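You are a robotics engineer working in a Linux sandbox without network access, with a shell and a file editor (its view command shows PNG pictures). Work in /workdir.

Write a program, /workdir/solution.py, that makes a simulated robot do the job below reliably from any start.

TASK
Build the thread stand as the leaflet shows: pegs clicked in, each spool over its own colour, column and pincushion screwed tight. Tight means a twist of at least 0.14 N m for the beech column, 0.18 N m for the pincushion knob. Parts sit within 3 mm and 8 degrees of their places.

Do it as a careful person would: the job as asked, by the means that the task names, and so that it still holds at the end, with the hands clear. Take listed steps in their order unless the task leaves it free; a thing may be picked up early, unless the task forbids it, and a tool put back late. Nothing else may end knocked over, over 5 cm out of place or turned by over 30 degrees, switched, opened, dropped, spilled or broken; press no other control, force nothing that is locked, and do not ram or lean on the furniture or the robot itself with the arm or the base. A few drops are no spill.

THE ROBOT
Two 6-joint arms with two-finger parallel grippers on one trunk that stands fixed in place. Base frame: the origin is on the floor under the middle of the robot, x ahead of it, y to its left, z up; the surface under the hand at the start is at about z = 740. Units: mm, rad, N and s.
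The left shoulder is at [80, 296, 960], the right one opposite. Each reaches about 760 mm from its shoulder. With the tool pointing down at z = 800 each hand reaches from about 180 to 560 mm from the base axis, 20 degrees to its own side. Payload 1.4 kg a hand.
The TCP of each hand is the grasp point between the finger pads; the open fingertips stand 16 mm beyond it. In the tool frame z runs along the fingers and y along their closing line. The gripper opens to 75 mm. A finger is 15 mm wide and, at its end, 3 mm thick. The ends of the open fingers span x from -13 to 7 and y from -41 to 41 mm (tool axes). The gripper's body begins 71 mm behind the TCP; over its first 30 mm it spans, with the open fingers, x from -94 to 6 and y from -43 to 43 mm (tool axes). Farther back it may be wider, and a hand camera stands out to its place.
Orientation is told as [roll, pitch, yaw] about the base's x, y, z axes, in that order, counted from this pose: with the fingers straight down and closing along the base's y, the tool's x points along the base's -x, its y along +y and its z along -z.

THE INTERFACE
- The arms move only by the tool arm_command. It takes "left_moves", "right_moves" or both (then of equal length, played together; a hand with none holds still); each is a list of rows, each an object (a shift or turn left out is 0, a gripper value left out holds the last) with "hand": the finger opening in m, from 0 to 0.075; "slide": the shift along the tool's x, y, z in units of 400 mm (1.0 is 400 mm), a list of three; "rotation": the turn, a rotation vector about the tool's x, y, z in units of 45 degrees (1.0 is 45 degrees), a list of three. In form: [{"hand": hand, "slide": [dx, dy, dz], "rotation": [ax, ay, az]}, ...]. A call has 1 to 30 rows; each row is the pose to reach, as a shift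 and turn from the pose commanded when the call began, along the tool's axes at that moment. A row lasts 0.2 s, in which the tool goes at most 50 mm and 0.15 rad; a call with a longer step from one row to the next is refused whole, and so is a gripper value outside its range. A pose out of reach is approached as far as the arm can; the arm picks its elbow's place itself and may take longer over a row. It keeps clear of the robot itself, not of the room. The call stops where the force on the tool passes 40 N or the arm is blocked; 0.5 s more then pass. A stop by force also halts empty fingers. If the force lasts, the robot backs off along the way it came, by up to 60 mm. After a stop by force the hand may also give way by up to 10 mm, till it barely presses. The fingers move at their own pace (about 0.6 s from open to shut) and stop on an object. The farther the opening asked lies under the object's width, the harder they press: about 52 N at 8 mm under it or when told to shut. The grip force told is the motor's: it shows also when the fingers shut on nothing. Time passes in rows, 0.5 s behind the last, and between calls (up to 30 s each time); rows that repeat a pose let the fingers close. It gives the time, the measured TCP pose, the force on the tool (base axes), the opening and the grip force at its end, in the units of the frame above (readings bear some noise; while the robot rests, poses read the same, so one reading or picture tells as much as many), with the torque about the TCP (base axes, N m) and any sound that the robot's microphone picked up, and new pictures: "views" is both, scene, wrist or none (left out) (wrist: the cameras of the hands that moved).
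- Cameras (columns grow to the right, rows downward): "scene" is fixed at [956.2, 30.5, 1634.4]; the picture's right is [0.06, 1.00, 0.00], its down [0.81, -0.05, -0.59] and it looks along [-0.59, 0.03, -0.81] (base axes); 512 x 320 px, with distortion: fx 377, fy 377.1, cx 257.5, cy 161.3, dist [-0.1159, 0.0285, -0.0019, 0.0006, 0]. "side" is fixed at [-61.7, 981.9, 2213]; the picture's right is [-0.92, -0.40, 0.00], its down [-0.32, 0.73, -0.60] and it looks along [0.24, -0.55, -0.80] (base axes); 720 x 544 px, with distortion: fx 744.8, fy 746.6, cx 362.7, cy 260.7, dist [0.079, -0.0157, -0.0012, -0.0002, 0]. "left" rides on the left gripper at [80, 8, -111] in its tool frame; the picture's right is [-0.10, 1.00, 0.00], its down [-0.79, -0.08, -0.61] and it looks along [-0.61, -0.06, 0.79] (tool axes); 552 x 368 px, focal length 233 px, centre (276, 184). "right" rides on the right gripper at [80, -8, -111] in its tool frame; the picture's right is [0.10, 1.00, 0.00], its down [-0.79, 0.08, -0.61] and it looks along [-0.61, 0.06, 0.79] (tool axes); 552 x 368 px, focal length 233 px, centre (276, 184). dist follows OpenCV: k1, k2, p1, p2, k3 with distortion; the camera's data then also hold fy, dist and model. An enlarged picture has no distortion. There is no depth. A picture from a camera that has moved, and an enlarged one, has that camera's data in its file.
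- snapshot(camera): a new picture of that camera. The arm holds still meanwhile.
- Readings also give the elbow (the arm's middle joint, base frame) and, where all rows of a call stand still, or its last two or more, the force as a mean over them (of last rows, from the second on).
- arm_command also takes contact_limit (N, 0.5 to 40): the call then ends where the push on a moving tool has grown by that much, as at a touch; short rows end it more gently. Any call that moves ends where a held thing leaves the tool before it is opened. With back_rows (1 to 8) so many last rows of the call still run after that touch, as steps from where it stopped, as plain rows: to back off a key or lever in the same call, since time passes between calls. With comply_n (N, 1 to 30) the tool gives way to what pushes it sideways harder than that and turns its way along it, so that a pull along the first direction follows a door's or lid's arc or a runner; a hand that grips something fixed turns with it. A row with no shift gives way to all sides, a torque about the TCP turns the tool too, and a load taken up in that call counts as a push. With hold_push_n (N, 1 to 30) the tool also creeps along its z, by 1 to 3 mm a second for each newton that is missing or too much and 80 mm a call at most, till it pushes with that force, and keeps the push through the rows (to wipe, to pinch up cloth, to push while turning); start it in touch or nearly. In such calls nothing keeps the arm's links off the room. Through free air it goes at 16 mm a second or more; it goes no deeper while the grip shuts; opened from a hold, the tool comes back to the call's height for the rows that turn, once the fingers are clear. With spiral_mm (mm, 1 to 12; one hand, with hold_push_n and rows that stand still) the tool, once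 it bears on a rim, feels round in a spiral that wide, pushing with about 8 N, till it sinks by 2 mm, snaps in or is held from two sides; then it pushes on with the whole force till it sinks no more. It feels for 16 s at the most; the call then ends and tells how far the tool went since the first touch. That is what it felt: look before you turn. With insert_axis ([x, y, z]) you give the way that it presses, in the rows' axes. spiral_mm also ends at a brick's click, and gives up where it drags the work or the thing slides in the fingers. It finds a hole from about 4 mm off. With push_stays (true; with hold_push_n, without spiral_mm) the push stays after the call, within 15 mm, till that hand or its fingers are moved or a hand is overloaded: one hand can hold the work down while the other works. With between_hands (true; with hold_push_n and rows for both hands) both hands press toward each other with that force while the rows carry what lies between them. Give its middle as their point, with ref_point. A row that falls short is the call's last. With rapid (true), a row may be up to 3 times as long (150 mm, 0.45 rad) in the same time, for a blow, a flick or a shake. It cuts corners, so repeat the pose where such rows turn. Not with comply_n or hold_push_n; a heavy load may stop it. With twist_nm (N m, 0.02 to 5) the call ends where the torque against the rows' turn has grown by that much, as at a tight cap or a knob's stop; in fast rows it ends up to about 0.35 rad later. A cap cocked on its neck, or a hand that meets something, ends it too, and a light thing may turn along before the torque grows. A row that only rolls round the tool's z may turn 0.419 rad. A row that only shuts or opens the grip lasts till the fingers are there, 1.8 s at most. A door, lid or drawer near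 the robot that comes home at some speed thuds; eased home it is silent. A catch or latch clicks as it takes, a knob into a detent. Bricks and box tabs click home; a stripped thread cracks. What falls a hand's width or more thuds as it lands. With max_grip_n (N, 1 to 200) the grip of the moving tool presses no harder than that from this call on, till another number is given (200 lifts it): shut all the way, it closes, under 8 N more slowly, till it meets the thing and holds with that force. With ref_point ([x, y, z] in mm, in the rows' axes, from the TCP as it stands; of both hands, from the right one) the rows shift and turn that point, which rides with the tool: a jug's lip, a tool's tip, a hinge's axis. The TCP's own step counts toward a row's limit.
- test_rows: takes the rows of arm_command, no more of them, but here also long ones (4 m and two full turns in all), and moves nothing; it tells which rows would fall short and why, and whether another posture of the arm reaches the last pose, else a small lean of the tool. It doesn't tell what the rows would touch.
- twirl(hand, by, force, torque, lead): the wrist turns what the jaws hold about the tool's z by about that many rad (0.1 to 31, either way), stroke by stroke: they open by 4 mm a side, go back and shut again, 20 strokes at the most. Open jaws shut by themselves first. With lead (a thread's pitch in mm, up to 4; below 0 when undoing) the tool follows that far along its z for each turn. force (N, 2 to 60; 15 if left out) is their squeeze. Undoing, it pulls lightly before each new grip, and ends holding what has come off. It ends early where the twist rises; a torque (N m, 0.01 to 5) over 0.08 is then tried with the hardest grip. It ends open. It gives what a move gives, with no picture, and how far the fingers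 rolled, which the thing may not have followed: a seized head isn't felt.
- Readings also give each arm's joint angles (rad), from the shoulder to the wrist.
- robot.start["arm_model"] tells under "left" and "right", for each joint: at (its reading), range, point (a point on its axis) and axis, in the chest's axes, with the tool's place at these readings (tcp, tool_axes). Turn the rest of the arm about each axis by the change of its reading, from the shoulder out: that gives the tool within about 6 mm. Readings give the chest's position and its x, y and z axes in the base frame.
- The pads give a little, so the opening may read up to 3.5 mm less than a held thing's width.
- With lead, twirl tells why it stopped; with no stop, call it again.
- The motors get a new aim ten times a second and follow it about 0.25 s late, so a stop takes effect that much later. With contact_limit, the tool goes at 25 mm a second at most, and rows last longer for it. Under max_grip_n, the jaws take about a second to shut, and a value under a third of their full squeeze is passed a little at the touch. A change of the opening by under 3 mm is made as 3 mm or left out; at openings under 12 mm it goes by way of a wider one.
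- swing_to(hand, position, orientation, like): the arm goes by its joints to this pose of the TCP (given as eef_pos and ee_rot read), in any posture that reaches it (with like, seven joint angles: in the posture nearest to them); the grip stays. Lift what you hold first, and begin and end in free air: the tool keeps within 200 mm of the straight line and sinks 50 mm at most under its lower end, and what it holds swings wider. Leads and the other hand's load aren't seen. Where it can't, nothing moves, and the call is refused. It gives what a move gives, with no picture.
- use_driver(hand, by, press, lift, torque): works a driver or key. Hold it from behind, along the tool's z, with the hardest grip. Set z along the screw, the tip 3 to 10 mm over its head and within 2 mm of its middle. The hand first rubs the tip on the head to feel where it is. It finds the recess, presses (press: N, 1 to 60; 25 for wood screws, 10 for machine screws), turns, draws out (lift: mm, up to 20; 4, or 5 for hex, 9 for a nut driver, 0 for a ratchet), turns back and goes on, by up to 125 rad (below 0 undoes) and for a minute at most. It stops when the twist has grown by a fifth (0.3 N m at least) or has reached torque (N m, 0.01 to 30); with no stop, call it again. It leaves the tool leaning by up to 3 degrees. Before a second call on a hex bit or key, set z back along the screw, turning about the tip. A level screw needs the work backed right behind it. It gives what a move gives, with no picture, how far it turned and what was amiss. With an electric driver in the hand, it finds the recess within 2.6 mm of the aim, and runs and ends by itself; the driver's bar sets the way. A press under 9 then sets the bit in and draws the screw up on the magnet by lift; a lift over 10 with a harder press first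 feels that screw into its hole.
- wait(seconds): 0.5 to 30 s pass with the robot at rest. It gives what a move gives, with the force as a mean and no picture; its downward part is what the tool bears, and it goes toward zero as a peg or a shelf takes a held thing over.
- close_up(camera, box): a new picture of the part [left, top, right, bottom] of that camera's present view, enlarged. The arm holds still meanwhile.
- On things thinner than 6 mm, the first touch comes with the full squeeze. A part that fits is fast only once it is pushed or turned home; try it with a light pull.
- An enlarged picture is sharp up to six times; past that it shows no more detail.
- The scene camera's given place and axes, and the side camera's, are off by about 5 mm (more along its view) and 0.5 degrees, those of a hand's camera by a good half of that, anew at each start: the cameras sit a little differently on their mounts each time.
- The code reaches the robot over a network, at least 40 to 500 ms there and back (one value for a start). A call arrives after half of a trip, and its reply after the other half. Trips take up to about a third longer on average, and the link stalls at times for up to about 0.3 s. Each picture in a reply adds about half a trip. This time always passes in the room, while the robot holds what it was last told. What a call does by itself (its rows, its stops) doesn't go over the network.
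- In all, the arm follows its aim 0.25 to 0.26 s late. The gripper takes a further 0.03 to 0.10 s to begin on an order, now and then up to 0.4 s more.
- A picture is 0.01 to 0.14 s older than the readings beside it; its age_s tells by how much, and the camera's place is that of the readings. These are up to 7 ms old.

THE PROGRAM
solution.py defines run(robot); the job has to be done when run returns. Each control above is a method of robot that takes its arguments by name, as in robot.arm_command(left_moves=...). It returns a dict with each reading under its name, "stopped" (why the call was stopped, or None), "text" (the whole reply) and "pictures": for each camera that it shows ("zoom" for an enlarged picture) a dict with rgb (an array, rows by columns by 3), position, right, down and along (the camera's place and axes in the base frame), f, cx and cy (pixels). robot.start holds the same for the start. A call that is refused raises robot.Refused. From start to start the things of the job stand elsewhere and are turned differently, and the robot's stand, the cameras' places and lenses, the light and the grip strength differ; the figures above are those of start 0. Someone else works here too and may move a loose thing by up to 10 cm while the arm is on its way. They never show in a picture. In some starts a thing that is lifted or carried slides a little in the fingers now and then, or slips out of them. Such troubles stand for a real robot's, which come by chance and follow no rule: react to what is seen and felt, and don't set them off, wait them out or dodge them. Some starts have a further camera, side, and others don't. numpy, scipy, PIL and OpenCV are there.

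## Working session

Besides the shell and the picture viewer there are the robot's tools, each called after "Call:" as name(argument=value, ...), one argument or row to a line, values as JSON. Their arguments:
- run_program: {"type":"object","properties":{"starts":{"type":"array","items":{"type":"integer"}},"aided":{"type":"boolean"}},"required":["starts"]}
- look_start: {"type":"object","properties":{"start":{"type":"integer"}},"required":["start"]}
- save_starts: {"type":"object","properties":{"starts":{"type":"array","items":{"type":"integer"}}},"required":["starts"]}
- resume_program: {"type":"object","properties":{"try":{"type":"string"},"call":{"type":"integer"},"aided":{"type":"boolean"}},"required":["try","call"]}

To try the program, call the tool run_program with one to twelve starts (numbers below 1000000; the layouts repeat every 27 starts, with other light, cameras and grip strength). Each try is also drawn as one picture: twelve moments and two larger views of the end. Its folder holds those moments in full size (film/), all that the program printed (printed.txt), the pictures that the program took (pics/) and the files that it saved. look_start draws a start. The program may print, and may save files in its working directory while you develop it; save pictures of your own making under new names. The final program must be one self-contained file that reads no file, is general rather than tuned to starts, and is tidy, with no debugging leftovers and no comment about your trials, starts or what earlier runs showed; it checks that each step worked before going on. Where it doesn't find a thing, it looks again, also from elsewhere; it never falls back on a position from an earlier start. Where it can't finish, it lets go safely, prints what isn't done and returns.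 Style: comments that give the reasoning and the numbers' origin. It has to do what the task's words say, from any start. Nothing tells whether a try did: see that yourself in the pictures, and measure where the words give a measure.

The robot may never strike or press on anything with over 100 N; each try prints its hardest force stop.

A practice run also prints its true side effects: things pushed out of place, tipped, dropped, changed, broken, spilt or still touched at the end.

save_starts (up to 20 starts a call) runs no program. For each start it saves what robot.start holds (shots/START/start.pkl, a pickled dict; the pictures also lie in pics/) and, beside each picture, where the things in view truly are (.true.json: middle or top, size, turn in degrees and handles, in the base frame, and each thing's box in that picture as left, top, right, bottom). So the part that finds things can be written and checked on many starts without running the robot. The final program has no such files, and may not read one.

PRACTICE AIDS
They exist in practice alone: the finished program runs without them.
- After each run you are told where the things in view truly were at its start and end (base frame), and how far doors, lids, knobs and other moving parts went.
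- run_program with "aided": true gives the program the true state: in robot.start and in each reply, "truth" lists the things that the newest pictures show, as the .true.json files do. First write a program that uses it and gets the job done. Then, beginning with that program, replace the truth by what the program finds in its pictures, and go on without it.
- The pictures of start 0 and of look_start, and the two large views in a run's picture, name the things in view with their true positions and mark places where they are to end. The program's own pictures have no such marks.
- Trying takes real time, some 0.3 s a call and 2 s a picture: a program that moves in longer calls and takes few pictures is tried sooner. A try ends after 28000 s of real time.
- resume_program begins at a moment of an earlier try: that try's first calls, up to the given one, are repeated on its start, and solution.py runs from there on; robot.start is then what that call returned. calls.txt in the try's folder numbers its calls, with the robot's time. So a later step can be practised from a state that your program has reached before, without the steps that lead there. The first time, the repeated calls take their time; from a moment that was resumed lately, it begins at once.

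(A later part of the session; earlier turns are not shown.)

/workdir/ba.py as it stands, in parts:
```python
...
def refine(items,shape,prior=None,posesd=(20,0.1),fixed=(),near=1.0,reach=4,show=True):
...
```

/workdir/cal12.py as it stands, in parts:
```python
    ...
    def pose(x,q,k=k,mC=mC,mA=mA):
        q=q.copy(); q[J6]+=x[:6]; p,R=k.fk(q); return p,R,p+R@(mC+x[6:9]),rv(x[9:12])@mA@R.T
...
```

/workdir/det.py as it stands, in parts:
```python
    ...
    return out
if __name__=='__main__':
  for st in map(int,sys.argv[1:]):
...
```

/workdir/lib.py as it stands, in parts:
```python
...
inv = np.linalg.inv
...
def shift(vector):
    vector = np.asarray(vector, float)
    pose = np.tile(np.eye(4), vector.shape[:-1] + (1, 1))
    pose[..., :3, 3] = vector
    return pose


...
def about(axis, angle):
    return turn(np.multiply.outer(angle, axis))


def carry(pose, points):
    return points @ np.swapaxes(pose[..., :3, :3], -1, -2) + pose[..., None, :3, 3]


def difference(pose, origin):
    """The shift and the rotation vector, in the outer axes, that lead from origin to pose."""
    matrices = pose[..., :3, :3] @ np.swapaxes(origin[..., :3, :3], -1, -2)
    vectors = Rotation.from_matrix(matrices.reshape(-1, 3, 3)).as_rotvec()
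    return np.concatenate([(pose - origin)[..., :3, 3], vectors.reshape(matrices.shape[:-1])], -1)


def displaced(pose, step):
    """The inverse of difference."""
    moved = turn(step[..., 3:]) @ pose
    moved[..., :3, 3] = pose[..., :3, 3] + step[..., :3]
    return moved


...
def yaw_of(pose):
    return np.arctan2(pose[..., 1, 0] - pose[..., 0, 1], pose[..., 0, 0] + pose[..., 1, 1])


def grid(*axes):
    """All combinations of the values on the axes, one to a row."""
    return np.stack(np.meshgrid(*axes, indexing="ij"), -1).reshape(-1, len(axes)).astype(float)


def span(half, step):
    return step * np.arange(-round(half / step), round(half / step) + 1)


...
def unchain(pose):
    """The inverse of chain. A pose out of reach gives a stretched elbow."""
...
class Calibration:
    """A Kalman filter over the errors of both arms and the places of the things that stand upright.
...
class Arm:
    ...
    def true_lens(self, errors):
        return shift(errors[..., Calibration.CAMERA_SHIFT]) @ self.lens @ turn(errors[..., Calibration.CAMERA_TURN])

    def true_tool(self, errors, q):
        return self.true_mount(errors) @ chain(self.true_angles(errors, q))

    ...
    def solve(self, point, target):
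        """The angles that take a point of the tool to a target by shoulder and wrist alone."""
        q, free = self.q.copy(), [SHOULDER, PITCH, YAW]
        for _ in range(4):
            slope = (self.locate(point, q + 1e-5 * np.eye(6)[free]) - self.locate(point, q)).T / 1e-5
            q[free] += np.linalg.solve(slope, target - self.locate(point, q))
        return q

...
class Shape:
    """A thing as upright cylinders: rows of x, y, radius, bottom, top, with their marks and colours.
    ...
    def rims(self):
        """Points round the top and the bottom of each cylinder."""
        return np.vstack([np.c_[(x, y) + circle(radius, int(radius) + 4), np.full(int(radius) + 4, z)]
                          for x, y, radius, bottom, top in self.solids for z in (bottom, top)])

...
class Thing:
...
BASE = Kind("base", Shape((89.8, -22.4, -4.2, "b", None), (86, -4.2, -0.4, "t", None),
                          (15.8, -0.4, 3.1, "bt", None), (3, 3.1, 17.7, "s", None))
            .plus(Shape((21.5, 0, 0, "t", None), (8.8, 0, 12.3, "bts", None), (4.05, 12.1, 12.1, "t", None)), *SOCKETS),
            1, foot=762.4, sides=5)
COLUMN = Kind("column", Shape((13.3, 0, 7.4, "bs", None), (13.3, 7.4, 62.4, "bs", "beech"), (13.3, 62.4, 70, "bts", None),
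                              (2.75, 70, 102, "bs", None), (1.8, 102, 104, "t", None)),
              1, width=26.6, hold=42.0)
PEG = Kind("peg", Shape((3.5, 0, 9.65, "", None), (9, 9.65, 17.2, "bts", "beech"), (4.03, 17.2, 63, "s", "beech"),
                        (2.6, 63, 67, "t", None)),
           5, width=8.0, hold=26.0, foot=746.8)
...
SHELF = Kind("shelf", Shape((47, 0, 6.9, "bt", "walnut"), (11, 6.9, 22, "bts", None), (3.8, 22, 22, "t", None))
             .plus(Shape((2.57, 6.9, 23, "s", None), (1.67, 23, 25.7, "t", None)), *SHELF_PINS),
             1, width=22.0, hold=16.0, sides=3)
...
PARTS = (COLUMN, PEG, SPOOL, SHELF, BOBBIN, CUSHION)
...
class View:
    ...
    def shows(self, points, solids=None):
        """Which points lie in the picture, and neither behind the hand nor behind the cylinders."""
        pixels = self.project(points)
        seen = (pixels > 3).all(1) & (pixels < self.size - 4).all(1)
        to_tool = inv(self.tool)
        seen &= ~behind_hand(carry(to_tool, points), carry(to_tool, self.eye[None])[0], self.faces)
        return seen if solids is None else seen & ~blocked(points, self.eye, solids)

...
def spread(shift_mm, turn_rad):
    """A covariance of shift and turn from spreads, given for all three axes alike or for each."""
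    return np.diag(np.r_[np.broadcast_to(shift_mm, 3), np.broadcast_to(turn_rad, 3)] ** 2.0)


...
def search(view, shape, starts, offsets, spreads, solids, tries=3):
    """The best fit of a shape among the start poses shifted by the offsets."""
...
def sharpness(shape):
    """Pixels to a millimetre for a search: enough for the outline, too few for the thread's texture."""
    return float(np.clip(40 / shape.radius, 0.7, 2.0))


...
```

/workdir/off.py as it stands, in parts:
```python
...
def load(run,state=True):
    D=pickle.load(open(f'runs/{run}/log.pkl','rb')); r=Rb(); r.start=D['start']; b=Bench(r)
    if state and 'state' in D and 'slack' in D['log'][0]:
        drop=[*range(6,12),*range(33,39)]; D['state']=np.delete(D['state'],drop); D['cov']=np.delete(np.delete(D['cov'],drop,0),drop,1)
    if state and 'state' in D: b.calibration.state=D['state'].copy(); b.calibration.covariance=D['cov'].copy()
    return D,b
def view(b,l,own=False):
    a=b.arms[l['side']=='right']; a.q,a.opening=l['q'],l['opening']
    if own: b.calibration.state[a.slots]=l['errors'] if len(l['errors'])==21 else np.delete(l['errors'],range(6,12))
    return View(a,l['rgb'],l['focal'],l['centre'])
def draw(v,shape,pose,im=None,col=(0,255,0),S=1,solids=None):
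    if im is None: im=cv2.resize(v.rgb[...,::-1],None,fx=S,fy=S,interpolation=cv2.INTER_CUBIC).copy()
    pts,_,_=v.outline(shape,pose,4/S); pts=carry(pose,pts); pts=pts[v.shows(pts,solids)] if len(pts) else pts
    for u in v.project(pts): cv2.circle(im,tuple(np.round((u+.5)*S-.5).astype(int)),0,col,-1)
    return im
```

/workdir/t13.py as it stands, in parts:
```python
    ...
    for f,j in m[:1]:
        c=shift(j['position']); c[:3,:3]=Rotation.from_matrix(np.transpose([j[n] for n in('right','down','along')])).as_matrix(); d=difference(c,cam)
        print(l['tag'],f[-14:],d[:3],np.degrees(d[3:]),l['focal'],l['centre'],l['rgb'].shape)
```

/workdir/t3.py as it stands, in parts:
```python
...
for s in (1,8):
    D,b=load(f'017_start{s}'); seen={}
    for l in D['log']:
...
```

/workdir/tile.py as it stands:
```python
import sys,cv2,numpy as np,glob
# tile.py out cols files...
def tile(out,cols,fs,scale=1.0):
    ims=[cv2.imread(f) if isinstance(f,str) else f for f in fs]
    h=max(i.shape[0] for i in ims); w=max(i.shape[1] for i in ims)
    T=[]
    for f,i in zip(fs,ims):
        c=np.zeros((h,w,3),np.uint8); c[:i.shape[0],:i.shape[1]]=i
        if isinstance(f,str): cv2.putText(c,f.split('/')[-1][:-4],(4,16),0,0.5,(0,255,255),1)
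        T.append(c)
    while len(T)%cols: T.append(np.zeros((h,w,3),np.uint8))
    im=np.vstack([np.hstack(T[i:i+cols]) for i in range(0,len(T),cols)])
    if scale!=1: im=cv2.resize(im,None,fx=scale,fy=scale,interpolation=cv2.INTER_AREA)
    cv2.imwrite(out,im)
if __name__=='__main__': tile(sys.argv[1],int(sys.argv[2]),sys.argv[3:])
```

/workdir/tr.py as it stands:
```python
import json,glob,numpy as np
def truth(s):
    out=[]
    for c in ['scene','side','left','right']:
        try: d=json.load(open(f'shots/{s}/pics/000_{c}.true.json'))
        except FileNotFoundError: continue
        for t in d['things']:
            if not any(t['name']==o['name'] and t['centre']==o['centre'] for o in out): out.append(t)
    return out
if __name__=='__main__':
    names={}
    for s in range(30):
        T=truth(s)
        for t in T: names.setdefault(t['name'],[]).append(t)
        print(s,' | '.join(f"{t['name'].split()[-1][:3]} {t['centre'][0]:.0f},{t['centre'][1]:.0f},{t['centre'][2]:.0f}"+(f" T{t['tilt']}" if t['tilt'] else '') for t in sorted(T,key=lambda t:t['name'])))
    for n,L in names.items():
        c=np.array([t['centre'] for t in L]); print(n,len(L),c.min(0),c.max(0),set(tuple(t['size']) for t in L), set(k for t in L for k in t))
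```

```bash
cd /workdir && cat > t14.py <<'EOF'
from off import *
import sys,os
from scipy.optimize import least_squares
K={k.name:k for k in PARTS}; K['base']=BASE
def fixq(run,b,l):
    a=b.arms[l['side']=='right']; best=None
    for f in sorted(glob.glob(f'runs/{run}/pics/*zoom*.json')):
        j=json.load(open(f))
        if abs(j['f']-l['focal'])<.06 and abs(j['cx']-l['centre'][0])<.2 and abs(j['cy']-l['centre'][1])<.2:
            c=shift(j['position']); c[:3,:3]=Rotation.from_matrix(np.transpose([j[n] for n in('right','down','along')])).as_matrix()
            q=unchain(inv(a.mount)@c@inv(a.lens))
            if abs(q-l['q']).max()<.02: return q
    return l['q']
def sightings(run,side):
    D,b=load(run,False); out=[]; n=-1; last=None; cnt=0
    for l in D['log']:
        if l['side']!=side or l['tag'] not in('base','photo'): continue
        v=view(b,l,True); kind=K[l.get('kind','base')]
        if kind is not last or (kind is not BASE and cnt==2): n+=1; cnt=0
        last=kind; cnt+=1
        R=7 if kind is not COLUMN else 30
        if kind not in (BASE,SHELF,PEG,COLUMN): continue
        s=search(v,kind.shape,[l['pose']],grid(span(R,2),span(R,2),[0]),spread(20,.1),None)
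        if s.support<.45: continue
        ray=s.pose[:3,3]-v.eye; noise=4*s.covariance+spread(0,.3/kind.shape.radius); noise[:3,:3]+=np.outer(ray,ray)*(0.12/kind.shape.radius+.001)**2
        out.append((n,kind,fixq(run,b,l),inv(v.camera)@s.pose,noise+Calibration.UNEXPLAINED,s.pose))
    return b.arms[side=='right'],out
if __name__=='__main__':
  for run in sys.argv[1:]:
    a,S=sightings(run,'left'); ids=sorted(set(s[0] for s in S))
    for name,idx,fac in (('plain',[],1),('cam',[15,16,17],5),('camturn',[18,19,20],5),('sag',[6,7,8],5),('mount',[11,12,13],4),('f',[21],1e4)):
        SP=np.r_[Calibration.SPREAD,3e-6]; SP[[0,9,10,14]]=1e-6; SP[idx]*=fac
        x0=np.r_[np.zeros(22),np.concatenate([[*[s for s in S if s[0]==i][0][5][:3,3],yaw_of([s for s in S if s[0]==i][0][5])] for i in ids])]
        def res(x,raw=False):
            e=x[:22]*SP; r=[x[:22]]; R=[]
            for i,kind,q,seen,noise,_ in S:
                seen=seen.copy(); seen[2,3]*=1+e[21]
                p=x[22+4*ids.index(i):][:4]; d=difference(a.true_tool(e[:21],q)@a.true_lens(e[:21])@seen,shift(p[:3])@about(Z,p[3])); R.append(d)
                r.append(np.linalg.solve(np.linalg.cholesky(noise),d))
            for j,i in enumerate(ids):
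                kind=[s for s in S if s[0]==i][0][1]; r.append([(x[22+4*j+2]-kind.foot)/(0.3 if kind in(BASE,PEG) else 4)])
            return R if raw else np.concatenate(r)
        sol=least_squares(res,x0,x_scale='jac'); e=sol.x[:22]*SP
        print(run,name,'chi2 %.1f'%(2*sol.cost),np.degrees(e[:9]).round(1),e[9:12],np.degrees(e[12:15]),e[15:18],np.degrees(e[18:21]),'%.3f'%e[21])
        if name=='plain' and 2*sol.cost>30:
            for s,d in zip(S,res(sol.x,True)): print('     ',s[1].name,d[:3],np.degrees(d[3:]),s[2])
EOF
python3 t14.py 017_start1 017_start14 017_start25
```

```text
017_start1 plain chi2 100.6 [-0.   1.  -0.5 -3.7 -0.3 -2.7  0.1 -0.2  0.1] [ 0.   -0.   -0.44] [-0.15 -0.49 -0.  ] [ 0.95  2.06 -2.98] [ 0.1  -0.09 -0.15] -0.000
      base [1.25 0.27 0.2 ] [-0.18  0.02  0.16] [-0.69  0.2   1.48  1.16 -0.    0.02]
      base [-0.26  0.38 -0.3 ] [-0.05  0.18 -0.22] [-0.39  0.83  0.92  1.29 -0.27 -0.98]
      base [-0.81 -1.13 -0.12] [-0.41  0.01 -0.04] [-0.61  0.89  0.77  1.34  0.22  0.86]
      base [0.11 0.54 0.13] [-0.17  0.14  0.06] [-0.53  0.36  1.73  0.63  0.01  0.05]
      shelf [-0.89 -1.04  2.81] [ 0.01 -0.5  -0.29] [-0.03  1.14  0.62  1.18 -0.13 -0.4 ]
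      shelf [ 3.12  2.9  -4.17] [0.16 0.04 0.39] [-0.15  0.73  1.45  0.51  0.31  0.51]
      peg [-0.08 -0.41 -0.54] [-0.19  0.23  0.07] [-0.15  0.95  0.88  1.37  0.01 -0.61]
      peg [ 3.03  1.68 -2.72] [ 0.54 -0.47 -0.07] [-0.18  0.34  1.98  0.38  0.32  0.54]
      column [-3.8   0.21  7.21] [ 0.18 -1.43 -0.06] [ 0.15  1.06  0.6   1.15 -0.1  -0.25]
      column [ 0.05 -0.45 -0.13] [ 1.23 -1.13  0.24] [0.04 0.72 1.3  0.65 0.31 0.51]
017_start1 cam chi2 94.1 [ 0.   1.2 -1.  -3.3 -0.4 -2.5  0.2 -0.1 -0.2] [ 0.    0.   -6.26] [-0.09 -0.71  0.  ] [-0.56  2.31 -7.72] [ 0.08 -0.16 -0.1 ] 0.000
017_start1 camturn chi2 99.3 [ 0.   0.8 -0.5 -3.5 -0.2 -3.5  0.2 -0.1  0.1] [-0.    0.   -1.39] [-0.2  -0.63  0.  ] [ 0.93  1.51 -2.81] [ 0.16  0.16 -0.79] -0.000
017_start1 sag chi2 100.4 [ 0.   0.8  0.1 -3.7 -0.3 -2.7  0.1 -0.9  0.8] [ 0.   -0.   -0.62] [-0.12 -0.53  0.  ] [ 1.04  2.01 -2.86] [ 0.09 -0.09 -0.15] -0.000
017_start1 mount chi2 100.5 [-0.   1.1 -0.5 -3.7 -0.3 -2.7  0.1 -0.2  0.1] [ 0.   -0.   -0.58] [-0.18 -0.6  -0.  ] [ 0.95  2.07 -3.02] [ 0.1  -0.1  -0.15] -0.000
017_start1 f chi2 100.6 [-0.   1.  -0.5 -3.6 -0.3 -2.7  0.1 -0.2  0. ] [ 0.   -0.   -0.72] [-0.15 -0.5  -0.  ] [ 0.65  2.05 -2.83] [ 0.08 -0.1  -0.15] -0.002
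017_start14 plain chi2 176.2 [ 0.   1.1 -0.6 -0.5  2.7  3.6 -0.   0.5  0.4] [0.   0.   0.18] [-0.23 -0.54  0.  ] [ 3.29 -0.04 -3.52] [ 0.05 -0.05 -0.07] -0.000
      base [ 0.71  0.16 -0.83] [-0.32  0.1   0.16] [-0.69  0.2   1.48  1.16  0.01  0.01]
      base [ 0.14  0.23 -0.13] [-0.19 -0.07 -0.01] [-0.53  0.73  1.06  1.36 -0.03 -0.97]
      base [-0.09  0.12 -0.39] [-0.28 -0.01 -0.06] [-0.36  0.75  1.02  1.37 -0.05  1.07]
      base [-0.2  -0.46  0.02] [-0.27  0.18 -0.12] [-0.46 -0.    2.16  0.51 -0.04 -0.04]
      shelf [ 0.48 -0.7  -0.22] [ -0.06  -0.25 -19.  ] [ 0.13  1.06  0.77  1.15 -0.14 -0.49]
      shelf [ 0.22  0.94 -0.66] [ 0.03 -0.06  2.02] [0.02 0.6  1.68 0.34 0.26 0.42]
      peg [ 0.16 -0.25 -1.44] [-0.   -0.24 -0.26] [ 0.34  0.95  0.86  1.32 -0.04 -0.44]
      peg [ 0.84  0.94 -0.89] [-2.29  2.19  0.05] [0.26 0.3  2.02 0.31 0.28 0.44]
      column [-1.47  0.64  2.15] [-0.22 -1.14 -1.11] [ 0.42  0.98  0.75  1.05 -0.22 -0.5 ]
      column [-0.98 -1.38  2.35] [ 1.06 -0.98  1.35] [0.31 0.8  1.18 0.64 0.25 0.4 ]
017_start14 cam chi2 168.6 [-0.   1.2 -0.7 -0.3  2.6  3.5  0.1  0.3  0.2] [-0.    0.   -1.81] [-0.13 -0.73 -0.  ] [ 3.61 -0.06 -5.63] [-0.06 -0.05 -0.08] -0.000
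017_start14 camturn chi2 175.9 [ 0.   1.  -0.7 -0.4  2.8  3.2 -0.   0.5  0.5] [-0.   -0.   -0.41] [-0.24 -0.54 -0.  ] [ 3.11 -0.21 -3.57] [ 0.09  0.04 -0.41] -0.000
017_start14 sag chi2 175.0 [-0.   1.1 -1.3 -0.3  2.7  3.5  0.1  1.   1. ] [-0.    0.    0.18] [-0.23 -0.55  0.  ] [ 3.41  0.04 -3.12] [ 0.03 -0.07 -0.09] -0.000
017_start14 mount chi2 176.1 [ 0.   1.2 -0.6 -0.5  2.7  3.6 -0.1  0.5  0.4] [-0.    0.    0.14] [-0.24 -0.61  0.  ] [ 3.28 -0.04 -3.55] [ 0.05 -0.05 -0.07] -0.000
017_start14 f chi2 170.7 [ 0.   1.3 -0.7 -0.3  2.5  3.2 -0.1  0.2 -0. ] [ 0.   -0.   -1.65] [-0.11 -0.53  0.  ] [ 0.56 -0.17 -1.68] [-0.09 -0.09 -0.1 ] -0.021
017_start25 plain chi2 21.5 [ 0.   0.9 -0.2  1.   0.7 -4.2  0.  -0.1  0.2] [-0.   -0.   -5.75] [-0.04 -0.37  0.  ] [-1.42  0.04  0.28] [-0.02 -0.06  0.  ] 0.000
017_start25 cam chi2 20.9 [ 0.   1.  -0.3  1.   0.7 -4.2 -0.  -0.1  0.2] [-0.   0.  -6.3] [-0.05 -0.37  0.  ] [-1.81  0.01 -0.06] [ 0.03 -0.06  0.01] -0.000
017_start25 camturn chi2 21.3 [ 0.   0.9 -0.2  1.   0.7 -4.   0.  -0.1  0.2] [ 0.    0.   -5.77] [-0.04 -0.38 -0.  ] [-1.42  0.54  0.27] [-0.02 -0.22  0.21] 0.000
017_start25 sag chi2 20.6 [ 0.   0.9  0.1  1.2  0.7 -4.2  0.1 -1.2  2.3] [-0.   -0.   -7.12] [ 0.02 -0.38  0.  ] [-1.31  0.04  0.41] [-0.04 -0.06 -0.  ] 0.000
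017_start25 mount chi2 21.0 [ 0.   0.8 -0.3  1.1  0.7 -4.3  0.1 -0.1  0.2] [-0.    0.   -7.01] [-0.05 -0.46 -0.  ] [-1.49  0.06  0.04] [-0.01 -0.07 -0.01] 0.000
017_start25 f chi2 21.4 [ 0.   0.9 -0.2  1.   0.7 -4.2  0.  -0.1  0.2] [ 0.   -0.   -5.52] [-0.04 -0.37 -0.  ] [-1.19  0.05  0.19] [-0.   -0.05  0.  ] 0.001
```

```bash
cd /workdir && head -c 1500 runs/017_start1/calls.txt; echo; sed -n 18,30p runs/017_start1/calls.txt | cut -c1-200; python3 -c "
from tr import truth
for t in truth(1):
    if any(n in t['name'] for n in ('peg','shelf','column','base')): print(t['name'],t['centre'],t['foot_top_z'],t['yaw'])
"; cat runs/017_start1/printed.txt | head -20
```

```text
1 0.8 s swing_to
2 4.8 s arm_command
3 5.7 s swing_to
4 9.8 s arm_command
5 9.9 s close_up
6 16.1 s arm_command
7 16.2 s close_up
8 22.6 s arm_command
9 22.7 s close_up
10 26.8 s arm_command
11 26.8 s close_up
12 30.3 s arm_command
13 30.4 s close_up
14 34.7 s arm_command
15 34.8 s close_up
16 36.0 s close_up
17 39.4 s arm_command
18 39.4 s close_up
19 40.4 s close_up
20 44.0 s arm_command
21 44.1 s close_up
22 48.8 s arm_command
23 48.9 s close_up
24 49.3 s close_up
25 53.7 s arm_command
26 53.7 s close_up
27 53.9 s close_up
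28 59.5 s arm_command
29 59.5 s close_up
30 59.6 s close_up
31 65.0 s arm_command
32 65.1 s close_up
33 65.2 s close_up
34 69.1 s arm_command
35 69.1 s close_up
36 69.2 s close_up
37 73.2 s arm_command
38 73.3 s close_up
39 73.5 s close_up
40 79.1 s arm_command
41 85.5 s arm_command
42 85.5 s close_up
43 91.0 s arm_command
44 91.1 s close_up
45 97.6 s arm_command
46 97.6 s close_up
47 101.7 s arm_command
48 101.8 s close_up
49 105.3 s arm_command
50 105.3 s close_up
51 109.4 s arm_command
52 109.4 s close_up
53 110.2 s close_up
54 113.6 s arm_command
55 113.6 s close_up
56 114.4 s close_up
57 118.0 s arm_command
58 118.0 s close_up
59 123.2 s arm_command
60 123.4 s close_up
61 123.5 s close_up
62 128.1 s arm_command
63 128.2 s close_up
64 128.4 s close_up
65 133.8 s arm_command
66 133.9 s close_up
67 134.0 s close_up
68 138.7 s arm_command
69 138.7 s close_up
70 138.9 s close_up
71 143.5 s arm_command
72 143.6 s close_up
73 143.8 s close_up
74 148.6 s ar
18 39.4 s close_up
19 40.4 s close_up
20 44.0 s arm_command
21 44.1 s close_up
22 48.8 s arm_command
23 48.9 s close_up
24 49.3 s close_up
25 53.7 s arm_command
26 53.7 s close_up
27 53.9 s close_up
28 59.5 s arm_command
29 59.5 s close_up
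30 59.6 s close_up
thread stand base [505.0, 45.0, 760.0] [740.0, 780.0] -86.0
bobbin shelf [594.0, 278.0, 757.0] [744.0, 770.0] -68.0
beech column [606.0, 408.0, 796.0] [744.0, 848.0] -88.0
spool peg [406.0, 408.0, 780.0] [747.0, 814.0] -88.0
spool peg [408.0, 323.0, 780.0] [747.0, 814.0] -88.0
spool peg [410.0, 238.0, 780.0] [747.0, 814.0] -88.0
spool peg [487.0, 370.0, 780.0] [747.0, 814.0] -88.0
spool peg [489.0, 280.0, 780.0] [747.0, 814.0] -88.0
```

View /workdir/runs/017_start1/film.png

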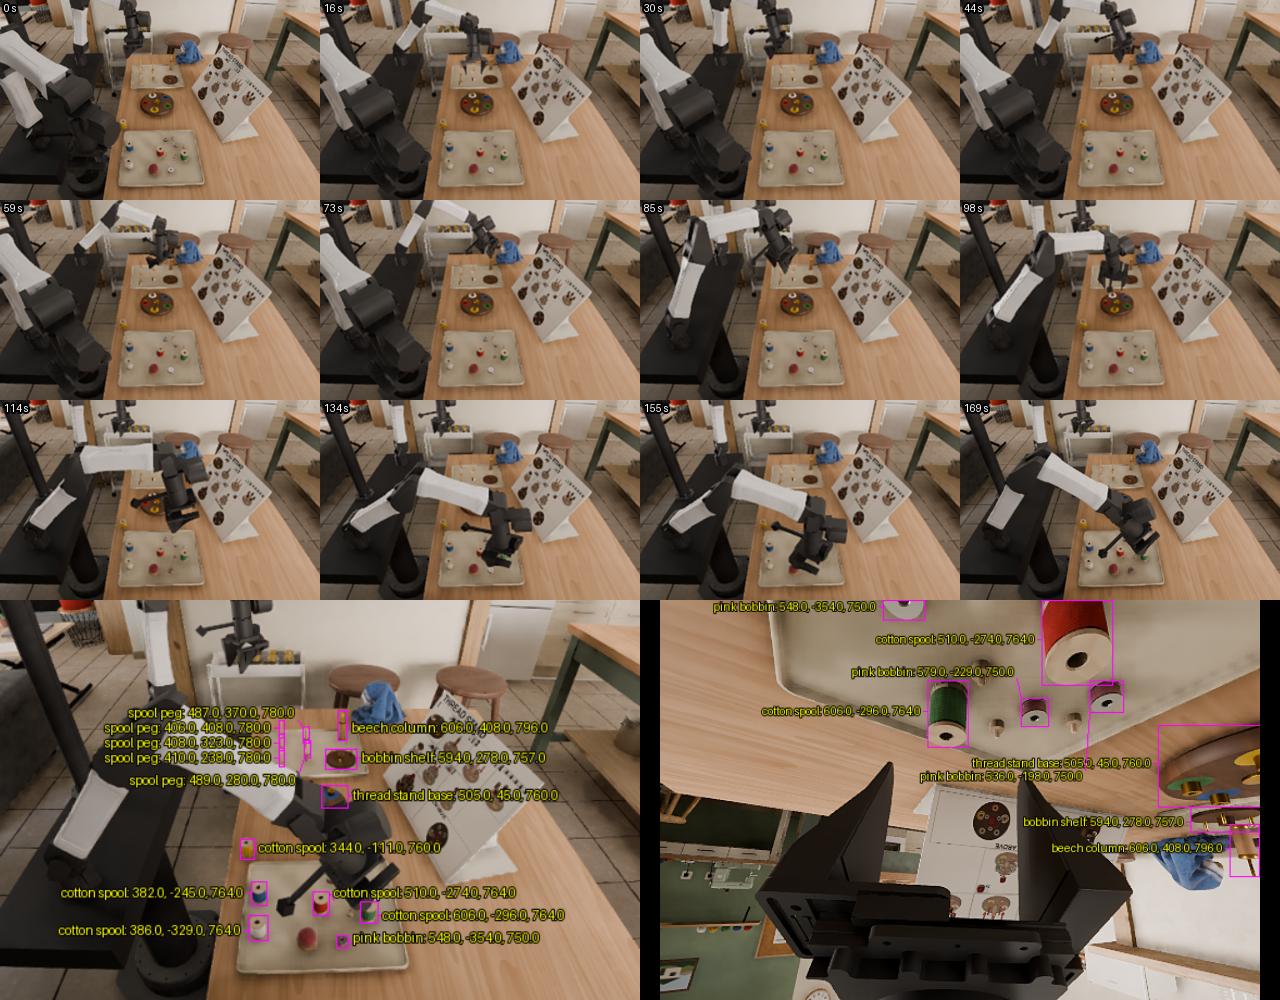

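```bash
cd /workdir && cat > t15.py <<'EOF'
from off import *
import sys,tr
from scipy.optimize import least_squares
def world(s):
    out=[]
    for t in tr.truth(s):
        for n,k,z in (('base',BASE,762.4),('shelf',SHELF,744),('column',COLUMN,744),('peg',PEG,746.8)):
            if n in t['name']: out.append(Thing(k,shift([*t['centre'][:2],z])@about(Z,np.radians(t['yaw']+(90 if k is SHELF else -90)))))
    return out
def gather(run,s):
    D,b=load(run,False); W=world(s); S=[]; n=0
    B=[l for l in D['log'] if l['tag']=='base' and l['side']=='left'][-1]['pose']; d=B[:3,3]-[t for t in W if t.kind is BASE][0].place; d[2]=0
    for l in D['log']:
        if l['side']!='left' or l['tag'] not in('base','photo','survey'): continue
        v=view(b,l,True); n+=1
        for i,t in enumerate(W):
            P=shift(d)@t.pose
            if v.shows(carry(P,t.kind.shape.rims())).mean()<.5: continue
            R=32 if t.kind is not PEG else 24; st=2.5/sharpness(t.kind.shape)
            f=search(v,t.kind.shape,[P],grid(span(R,st),span(R,st),[0]),spread(20,.1),None)
            if f.support<.5 or f.coverage<.6: continue
            ray=f.pose[:3,3]-v.eye; noise=4*f.covariance+spread(0,.3/t.kind.shape.radius); noise[:3,:3]+=np.outer(ray,ray)*(0.12/t.kind.shape.radius+.001)**2
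            if not t.kind.sides: noise[5,5]=100
            S.append((n,i,l['tag'],l['q'],inv(v.camera)@f.pose,noise))
    return b.arms[0],W,S
if __name__=='__main__':
  for s in map(int,sys.argv[1:]):
    a,W,S=gather(f'017_start{s}',s); pickle.dump((W,S),open(f'v/S{s}.pkl','wb'))
    views=sorted(set(x[0] for x in S)); SP=Calibration.SPREAD; VS=np.repeat([3.,.006],3)
    def res(x):
        e=x[:21]*SP; r=[x]; nv=len(views); dv=x[21:21+6*nv].reshape(-1,6)*VS; dt=x[21+6*nv:].reshape(-1,3)*[.3,.3,.005]
        for n,i,tag,q,seen,noise in S:
            T=shift([*dt[i,:2],0])@W[i].pose@about(Z,dt[i,2])
            cam=displaced(a.true_tool(e,q),dv[views.index(n)])@a.true_lens(e); P=cam@seen
            if W[i].kind.sides: T=T@about(Z,np.round((yaw_of(P)-yaw_of(T))/(2*np.pi/W[i].kind.sides))*2*np.pi/W[i].kind.sides)
            else: T=shift(T[:3,3])@about(Z,yaw_of(P))
            r.append(np.linalg.solve(np.linalg.cholesky(noise),difference(P,T)))
        return np.concatenate(r)
    sol=least_squares(res,np.zeros(21+6*len(views)+3*len(W)),max_nfev=6); e=sol.x[:21]*SP
    print(s,'chi2 %.1f'%(2*sol.cost),len(S),np.degrees(e[:9]).round(1),e[9:12],np.degrees(e[12:15]),e[15:18],np.degrees(e[18:21]))
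    for k,n in enumerate(views):
        L=[x for x in S if x[0]==n]; d=sol.x[21+6*k:][:6]*VS; print('  ',L[0][2],len(L),L[0][3],d[:3],np.degrees(d[3:]))
EOF
python3 t15.py 1 18 & python3 t15.py 25 > v/o2.txt; wait; cat v/o2.txt
```

```text
1 chi2 31.1 23 [-0.1 -0.5  0.8 -4.2 -0.2 -2.   1.   0.1  0. ] [-13.81   1.66   0.87] [-0.21 -0.93 -0.02] [ 0.89  1.06 -0.78] [0.09 0.11 0.05]
   base 1 [-0.69  0.2   1.48  1.16 -0.01  0.02] [-0.51  0.23 -0.13] [ 0.06  0.06 -0.04]
   base 1 [-0.39  0.84  0.92  1.29 -0.27 -0.98] [-0.7  -0.21  1.05] [-0.03 -0.09  0.01]
   base 1 [-0.61  0.89  0.77  1.34  0.22  0.86] [-1.14  0.59  0.39] [ 0.04  0.08 -0.07]
   base 1 [-0.53  0.36  1.73  0.63  0.01  0.05] [ 0.09 -0.14  0.4 ] [ 0.08 -0.   -0.1 ]
   survey 4 [-0.32  0.3   1.49  1.21  0.01  0.05] [-0.18 -1.29 -0.65] [ 0.01 -0.12  0.03]
   survey 6 [0.18 0.24 1.57 1.2  0.02 0.07] [-0.02 -1.4   0.87] [-0.11 -0.05 -0.07]
   survey 2 [0.13 0.65 1.06 1.09 0.01 0.05] [-0.32 -0.43  1.22] [ 0.   -0.03 -0.13]
   survey 1 [-0.25  0.72  0.94  1.13 -0.    0.04] [-0.99 -0.17  1.23] [ 0.01 -0.    0.06]
   photo 1 [-0.02  1.14  0.62  1.18 -0.13 -0.4 ] [ 2.92  3.29 -3.83] [0.07 0.09 0.2 ]
   photo 1 [-0.15  0.73  1.45  0.51  0.31  0.51] [-0.5  -1.06  1.72] [-0.04  0.02 -0.  ]
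   photo 1 [-0.15  0.95  0.88  1.37  0.01 -0.61] [0.59 0.17 0.21] [ 0.   -0.02 -0.  ]
   photo 2 [-0.18  0.34  1.98  0.37  0.32  0.54] [-2.4  -1.35  0.84] [-0.07 -0.07  0.16]
   photo 1 [ 0.15  1.05  0.6   1.15 -0.1  -0.25] [ 1.91  1.91 -3.26] [ 0.03  0.01 -0.01]
18 chi2 14.2 22 [ 0.1  0.5  0.3  0.3  0.1 -0.4  0.2  0.1  0.2] [ 1.57 -0.08 -0.24] [-0.15 -0.79  0.01] [ 1.21  0.46 -0.47] [0.19 0.11 0.07]
   base 1 [-0.69  0.2   1.48  1.16 -0.    0.02] [-0.63  1.06 -0.  ] [0.07 0.04 0.06]
   base 1 [-0.55  0.71  1.08  1.35 -0.02 -0.97] [ 1.01 -0.24 -0.3 ] [-0.   -0.11 -0.02]
   base 1 [-0.39  0.74  1.01  1.38 -0.01  1.11] [-0.14 -0.46 -0.27] [ 0.01  0.02 -0.13]
   base 1 [-0.49  0.01  2.14  0.5   0.01  0.01] [-0.24 -0.95 -0.01] [ 0.03 -0.01 -0.15]
   survey 3 [-0.2  -0.01  1.85  1.11 -0.    0.02] [0.95 0.54 0.37] [-0.06 -0.05  0.17]
   survey 5 [0.38 0.11 1.72 1.1  0.01 0.02] [-0.08 -0.08  0.12] [-0.03 -0.    0.07]
   survey 4 [0.24 0.65 1.   1.18 0.01 0.01] [-0.91 -0.26  0.75] [ 0.   -0.07 -0.01]
   survey 1 [-0.18  0.56  1.16  1.12 -0.01  0.02] [-0.61 -0.03  0.37] [0.02 0.   0.01]
   photo 1 [ 0.11  1.15  0.62  1.13 -0.13 -0.44] [-0.05  1.74  0.06] [ 0.09 -0.03  0.02]
   photo 1 [0.   0.74 1.43 0.42 0.3  0.46] [-0.35  0.61 -0.35] [-0.05  0.07  0.  ]
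   photo 1 [0.02 0.34 1.95 0.32 0.31 0.5 ] [-0.71 -2.18 -0.08] [-0.07  0.05 -0.01]
   photo 1 [ 0.42  0.97  0.78  0.92 -0.22 -0.44] [ 0.71  0.2  -0.26] [0.03 0.03 0.01]
   photo 1 [0.28 0.91 0.96 0.74 0.29 0.45] [ 1.19  0.06 -0.43] [-0.04  0.02 -0.  ]
25 chi2 11.5 20 [-0.3  0.5  0.2  0.9  0.8 -3.8  0.4 -0.  -0. ] [ 4.56 -1.18 -4.68] [-0.11 -0.72 -0.08] [-0.46 -0.59  0.88] [ 0.03 -0.02  0.06]
   base 1 [-0.69  0.21  1.47  1.16 -0.    0.02] [-0.53  0.34  0.23] [ 0.04  0.03 -0.02]
   base 1 [-0.44  0.86  0.81  1.35 -0.19 -0.92] [-0.65  0.34  0.09] [-0.02 -0.    0.01]
   base 1 [-0.61  0.83  0.88  1.27  0.23  1.03] [ 0.12  0.49 -0.1 ] [ 0.01 -0.04  0.08]
   base 1 [-0.52  0.28  1.79  0.55 -0.01  0.07] [ 1.1  -0.52 -0.11] [-0.01 -0.04 -0.01]
   survey 4 [-0.3   0.22  1.57  1.13 -0.02  0.08] [-0.39 -1.08 -0.39] [ 0.03 -0.15 -0.26]
   survey 5 [ 0.22  0.21  1.59  1.13 -0.01  0.07] [-1.09 -0.94  0.19] [-0.06  0.02  0.09]
   survey 2 [ 0.15  0.6   1.11  1.01 -0.02  0.07] [-0.09 -0.65  0.64] [-0.01  0.02  0.05]
   photo 1 [ 0.05  0.97  0.93  0.87 -0.2  -0.39] [-0.14 -0.12  0.11] [ 0.05 -0.01  0.05]
   photo 1 [-0.09  0.76  1.39  0.46  0.29  0.54] [1.06 0.89 0.11] [-0.02  0.01 -0.01]
   photo 1 [-0.11  0.35  1.93  0.33  0.3   0.56] [-0.57  0.5   0.23] [0.   0.04 0.01]
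   photo 1 [ 0.23  0.93  0.87  0.88 -0.24 -0.38] [ 1.05 -0.12 -0.82] [ 0.01  0.02 -0.01]
   photo 1 [0.09 0.84 1.1  0.67 0.29 0.53] [ 0.53  0.76 -0.6 ] [-0.05  0.05 -0.  ]
```

```bash
cd /workdir && cat > t16.py <<'EOF'
from off import *
import sys
K={k.name:k for k in PARTS}; ims=[]
for run in ('017_start1','017_start14','017_start18','017_start25','017_start8'):
    D,b=load(run,False)
    for l in D['log']:
        if l['tag']=='photo' and l['kind']==sys.argv[1]: ims.append(l['rgb'][:,80:470,::-1].copy())
tile('v/a.png',4,ims[:12],1.0)
EOF
python3 t16.py pincushion; cp v/a.png v/b.png; python3 t16.py spool
```

```text
(no output)
```

View /workdir/v/b.png

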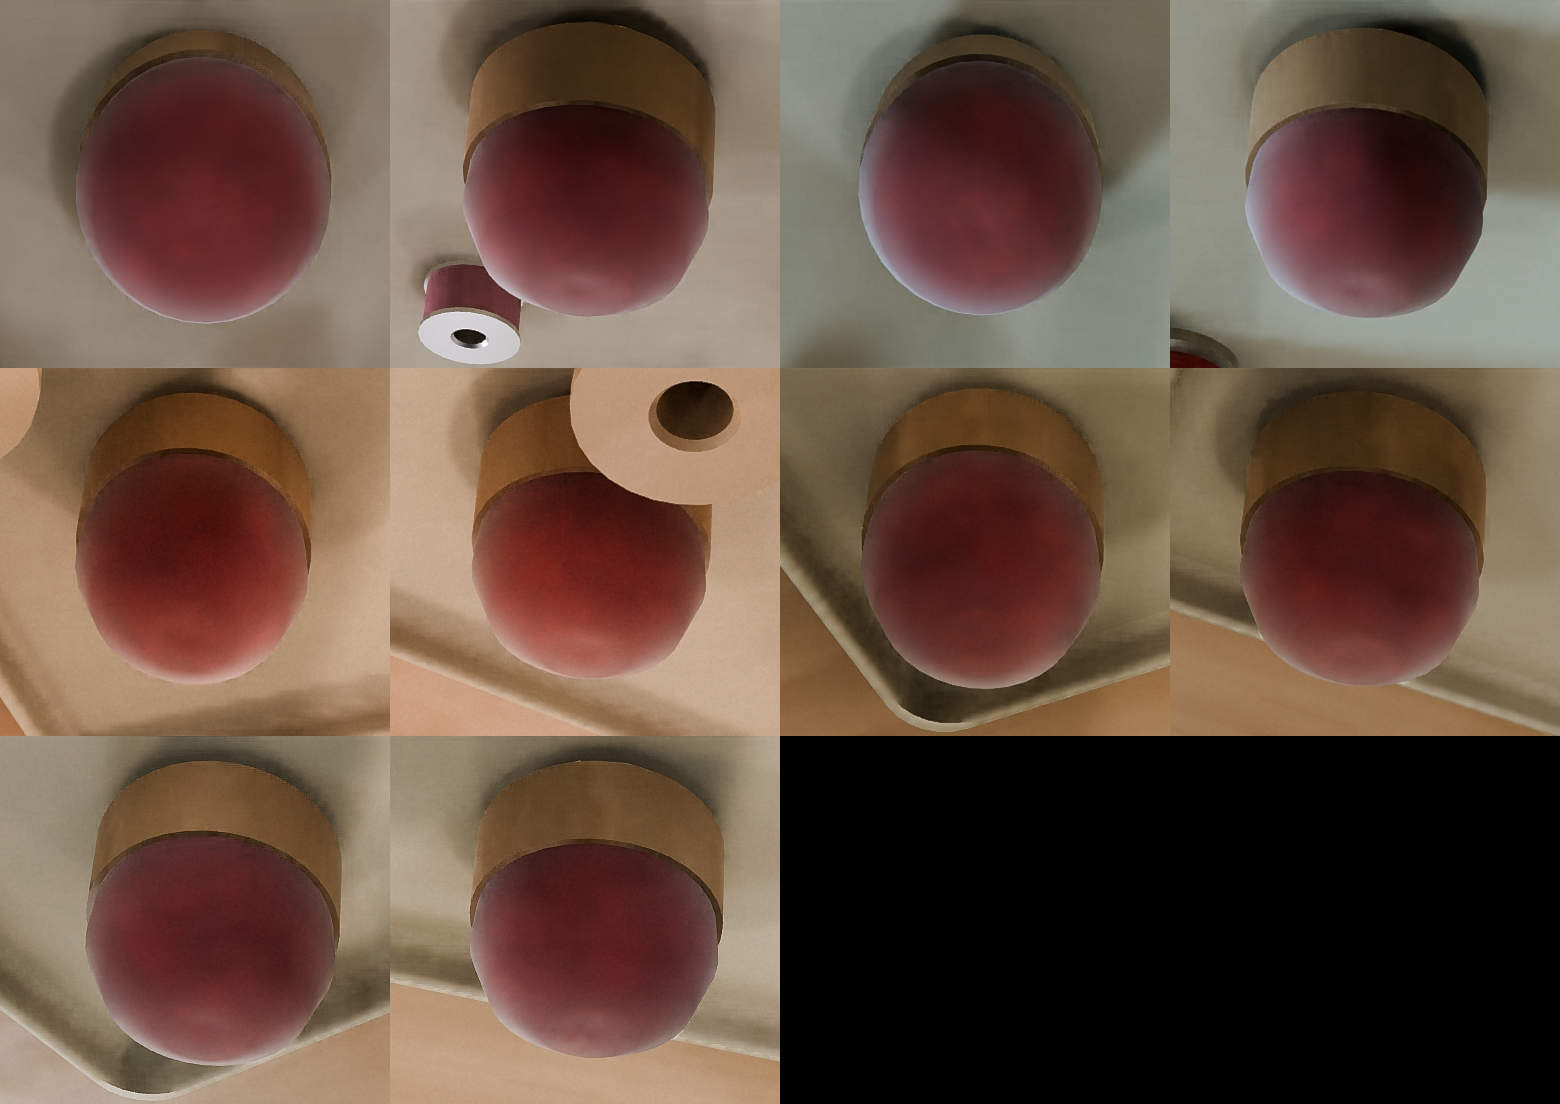

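View /workdir/v/a.png

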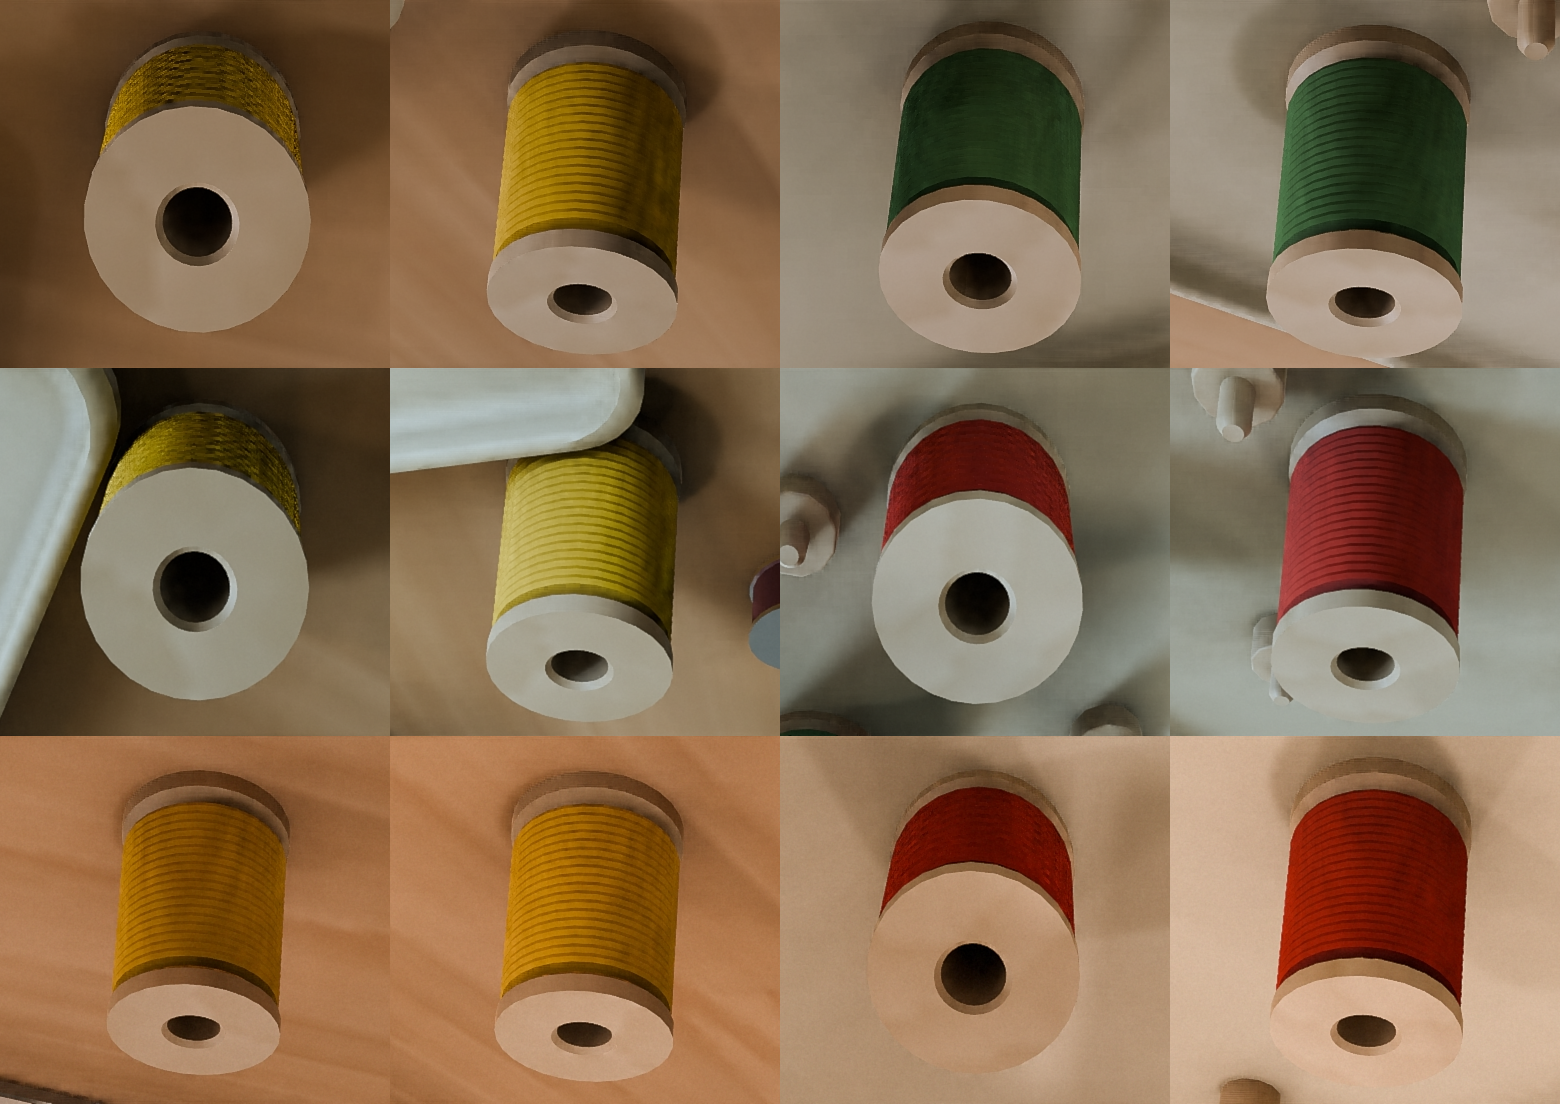

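```bash
cd /workdir && python3 t16.py bobbin; python3 -c "
from tr import truth
print({t['name']:t['size'] for t in truth(1)})"; cat > t17.py <<'EOF'
from ba import *
def photos(kind):
    out=[]
    for run in ('017_start1','017_start14','017_start18','017_start25','017_start8'):
        D,b=load(run,False)
        for l in D['log']:
            if l['tag']=='photo' and l['kind']==kind: out.append((view(b,l,True),l['pose']))
    return out
def go(kind,shape,fixed=(),least=.4,near=1.0):
    items=[];ims=[]
    for v,P in photos(kind):
        s=search(v,shape,[P],grid(span(4,1),span(4,1),span(4,4)),spread((20,20,8),(.01,.01,.2)),None,6)
        print('%.2f %.1f'%(s.support,s.pose[2,3]),end=' | ')
        if s.support>least: items.append((v,s.pose,None)); ims.append(draw(v,shape,s.pose,S=2)[:,180:920])
    print(); refine(items,shape,posesd=(20,.006),fixed=fixed,near=near); tile('v/b.png',3,ims[1::max(1,len(ims)//6)][:6],0.7)
if __name__=='__main__':
    go('spool',Shape((15,0,3,"bt",None),(13,3,3.01,'t',None),(14.2,4.5,35.5,"ts",None),(15,37,40,"bt",None),(5.7,40,40,"t",None),(4.7,38.8,38.8,"t",None)),[(('t',15.,40.),0),(('t',15.,40.),1)])
EOF
python3 t17.py
```

```text
{'thread stand base': [180.0, 180.0, 40.0], 'cotton spool': [30.0, 29.0, 40.0], 'bobbin shelf': [94.0, 94.0, 26.0], 'pink bobbin': [21.0, 21.0, 12.0], 'beech column': [27.0, 27.0, 104.0], 'spool peg': [18.0, 18.0, 67.0]}
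0.62 739.8 | 0.56 738.9 | 0.59 744.5 | 0.55 744.5 | 0.57 740.0 | 0.41 742.3 | 0.62 742.6 | 0.46 742.8 | 0.59 740.7 | 0.57 740.7 | 0.51 743.2 | 0.46 741.4 | 0.51 740.8 | 0.52 742.6 | 0.58 741.2 | 0.44 742.8 | 0.62 745.9 | 0.50 745.6 | 0.50 744.3 | 0.52 743.4 | 
b r  15.00 z   0.00 -> r  14.95±0.02 z  -0.02±0.06  n 1334 sup 0.73
t r  15.00 z   3.00 -> r  14.99±0.02 z   3.00±0.06  n 1498 sup 0.75
t r  13.00 z   3.01 -> r  12.92±0.20 z   3.11±0.23  n 382 sup 0.27
s r  14.20 z   4.50 -> r  14.42±0.02  n 986 sup 0.55
t r  14.20 z  35.50 -> r  14.13±0.05 z  35.48±0.07  n 620 sup 0.49
b r  15.00 z  37.00 -> r  14.99±0.02 z  36.94±0.03  n 1325 sup 0.92
t r   4.70 z  38.80 -> r   4.70±1.00 z  38.80±1.00  n 0 sup 0.00
t r   5.70 z  40.00 -> r   5.54±0.01 z  40.03±0.03  n 992 sup 0.66
t r  15.00 z  40.00 -> r  15.00±0.00 z  40.00±0.00  n 2627 sup 0.77
```

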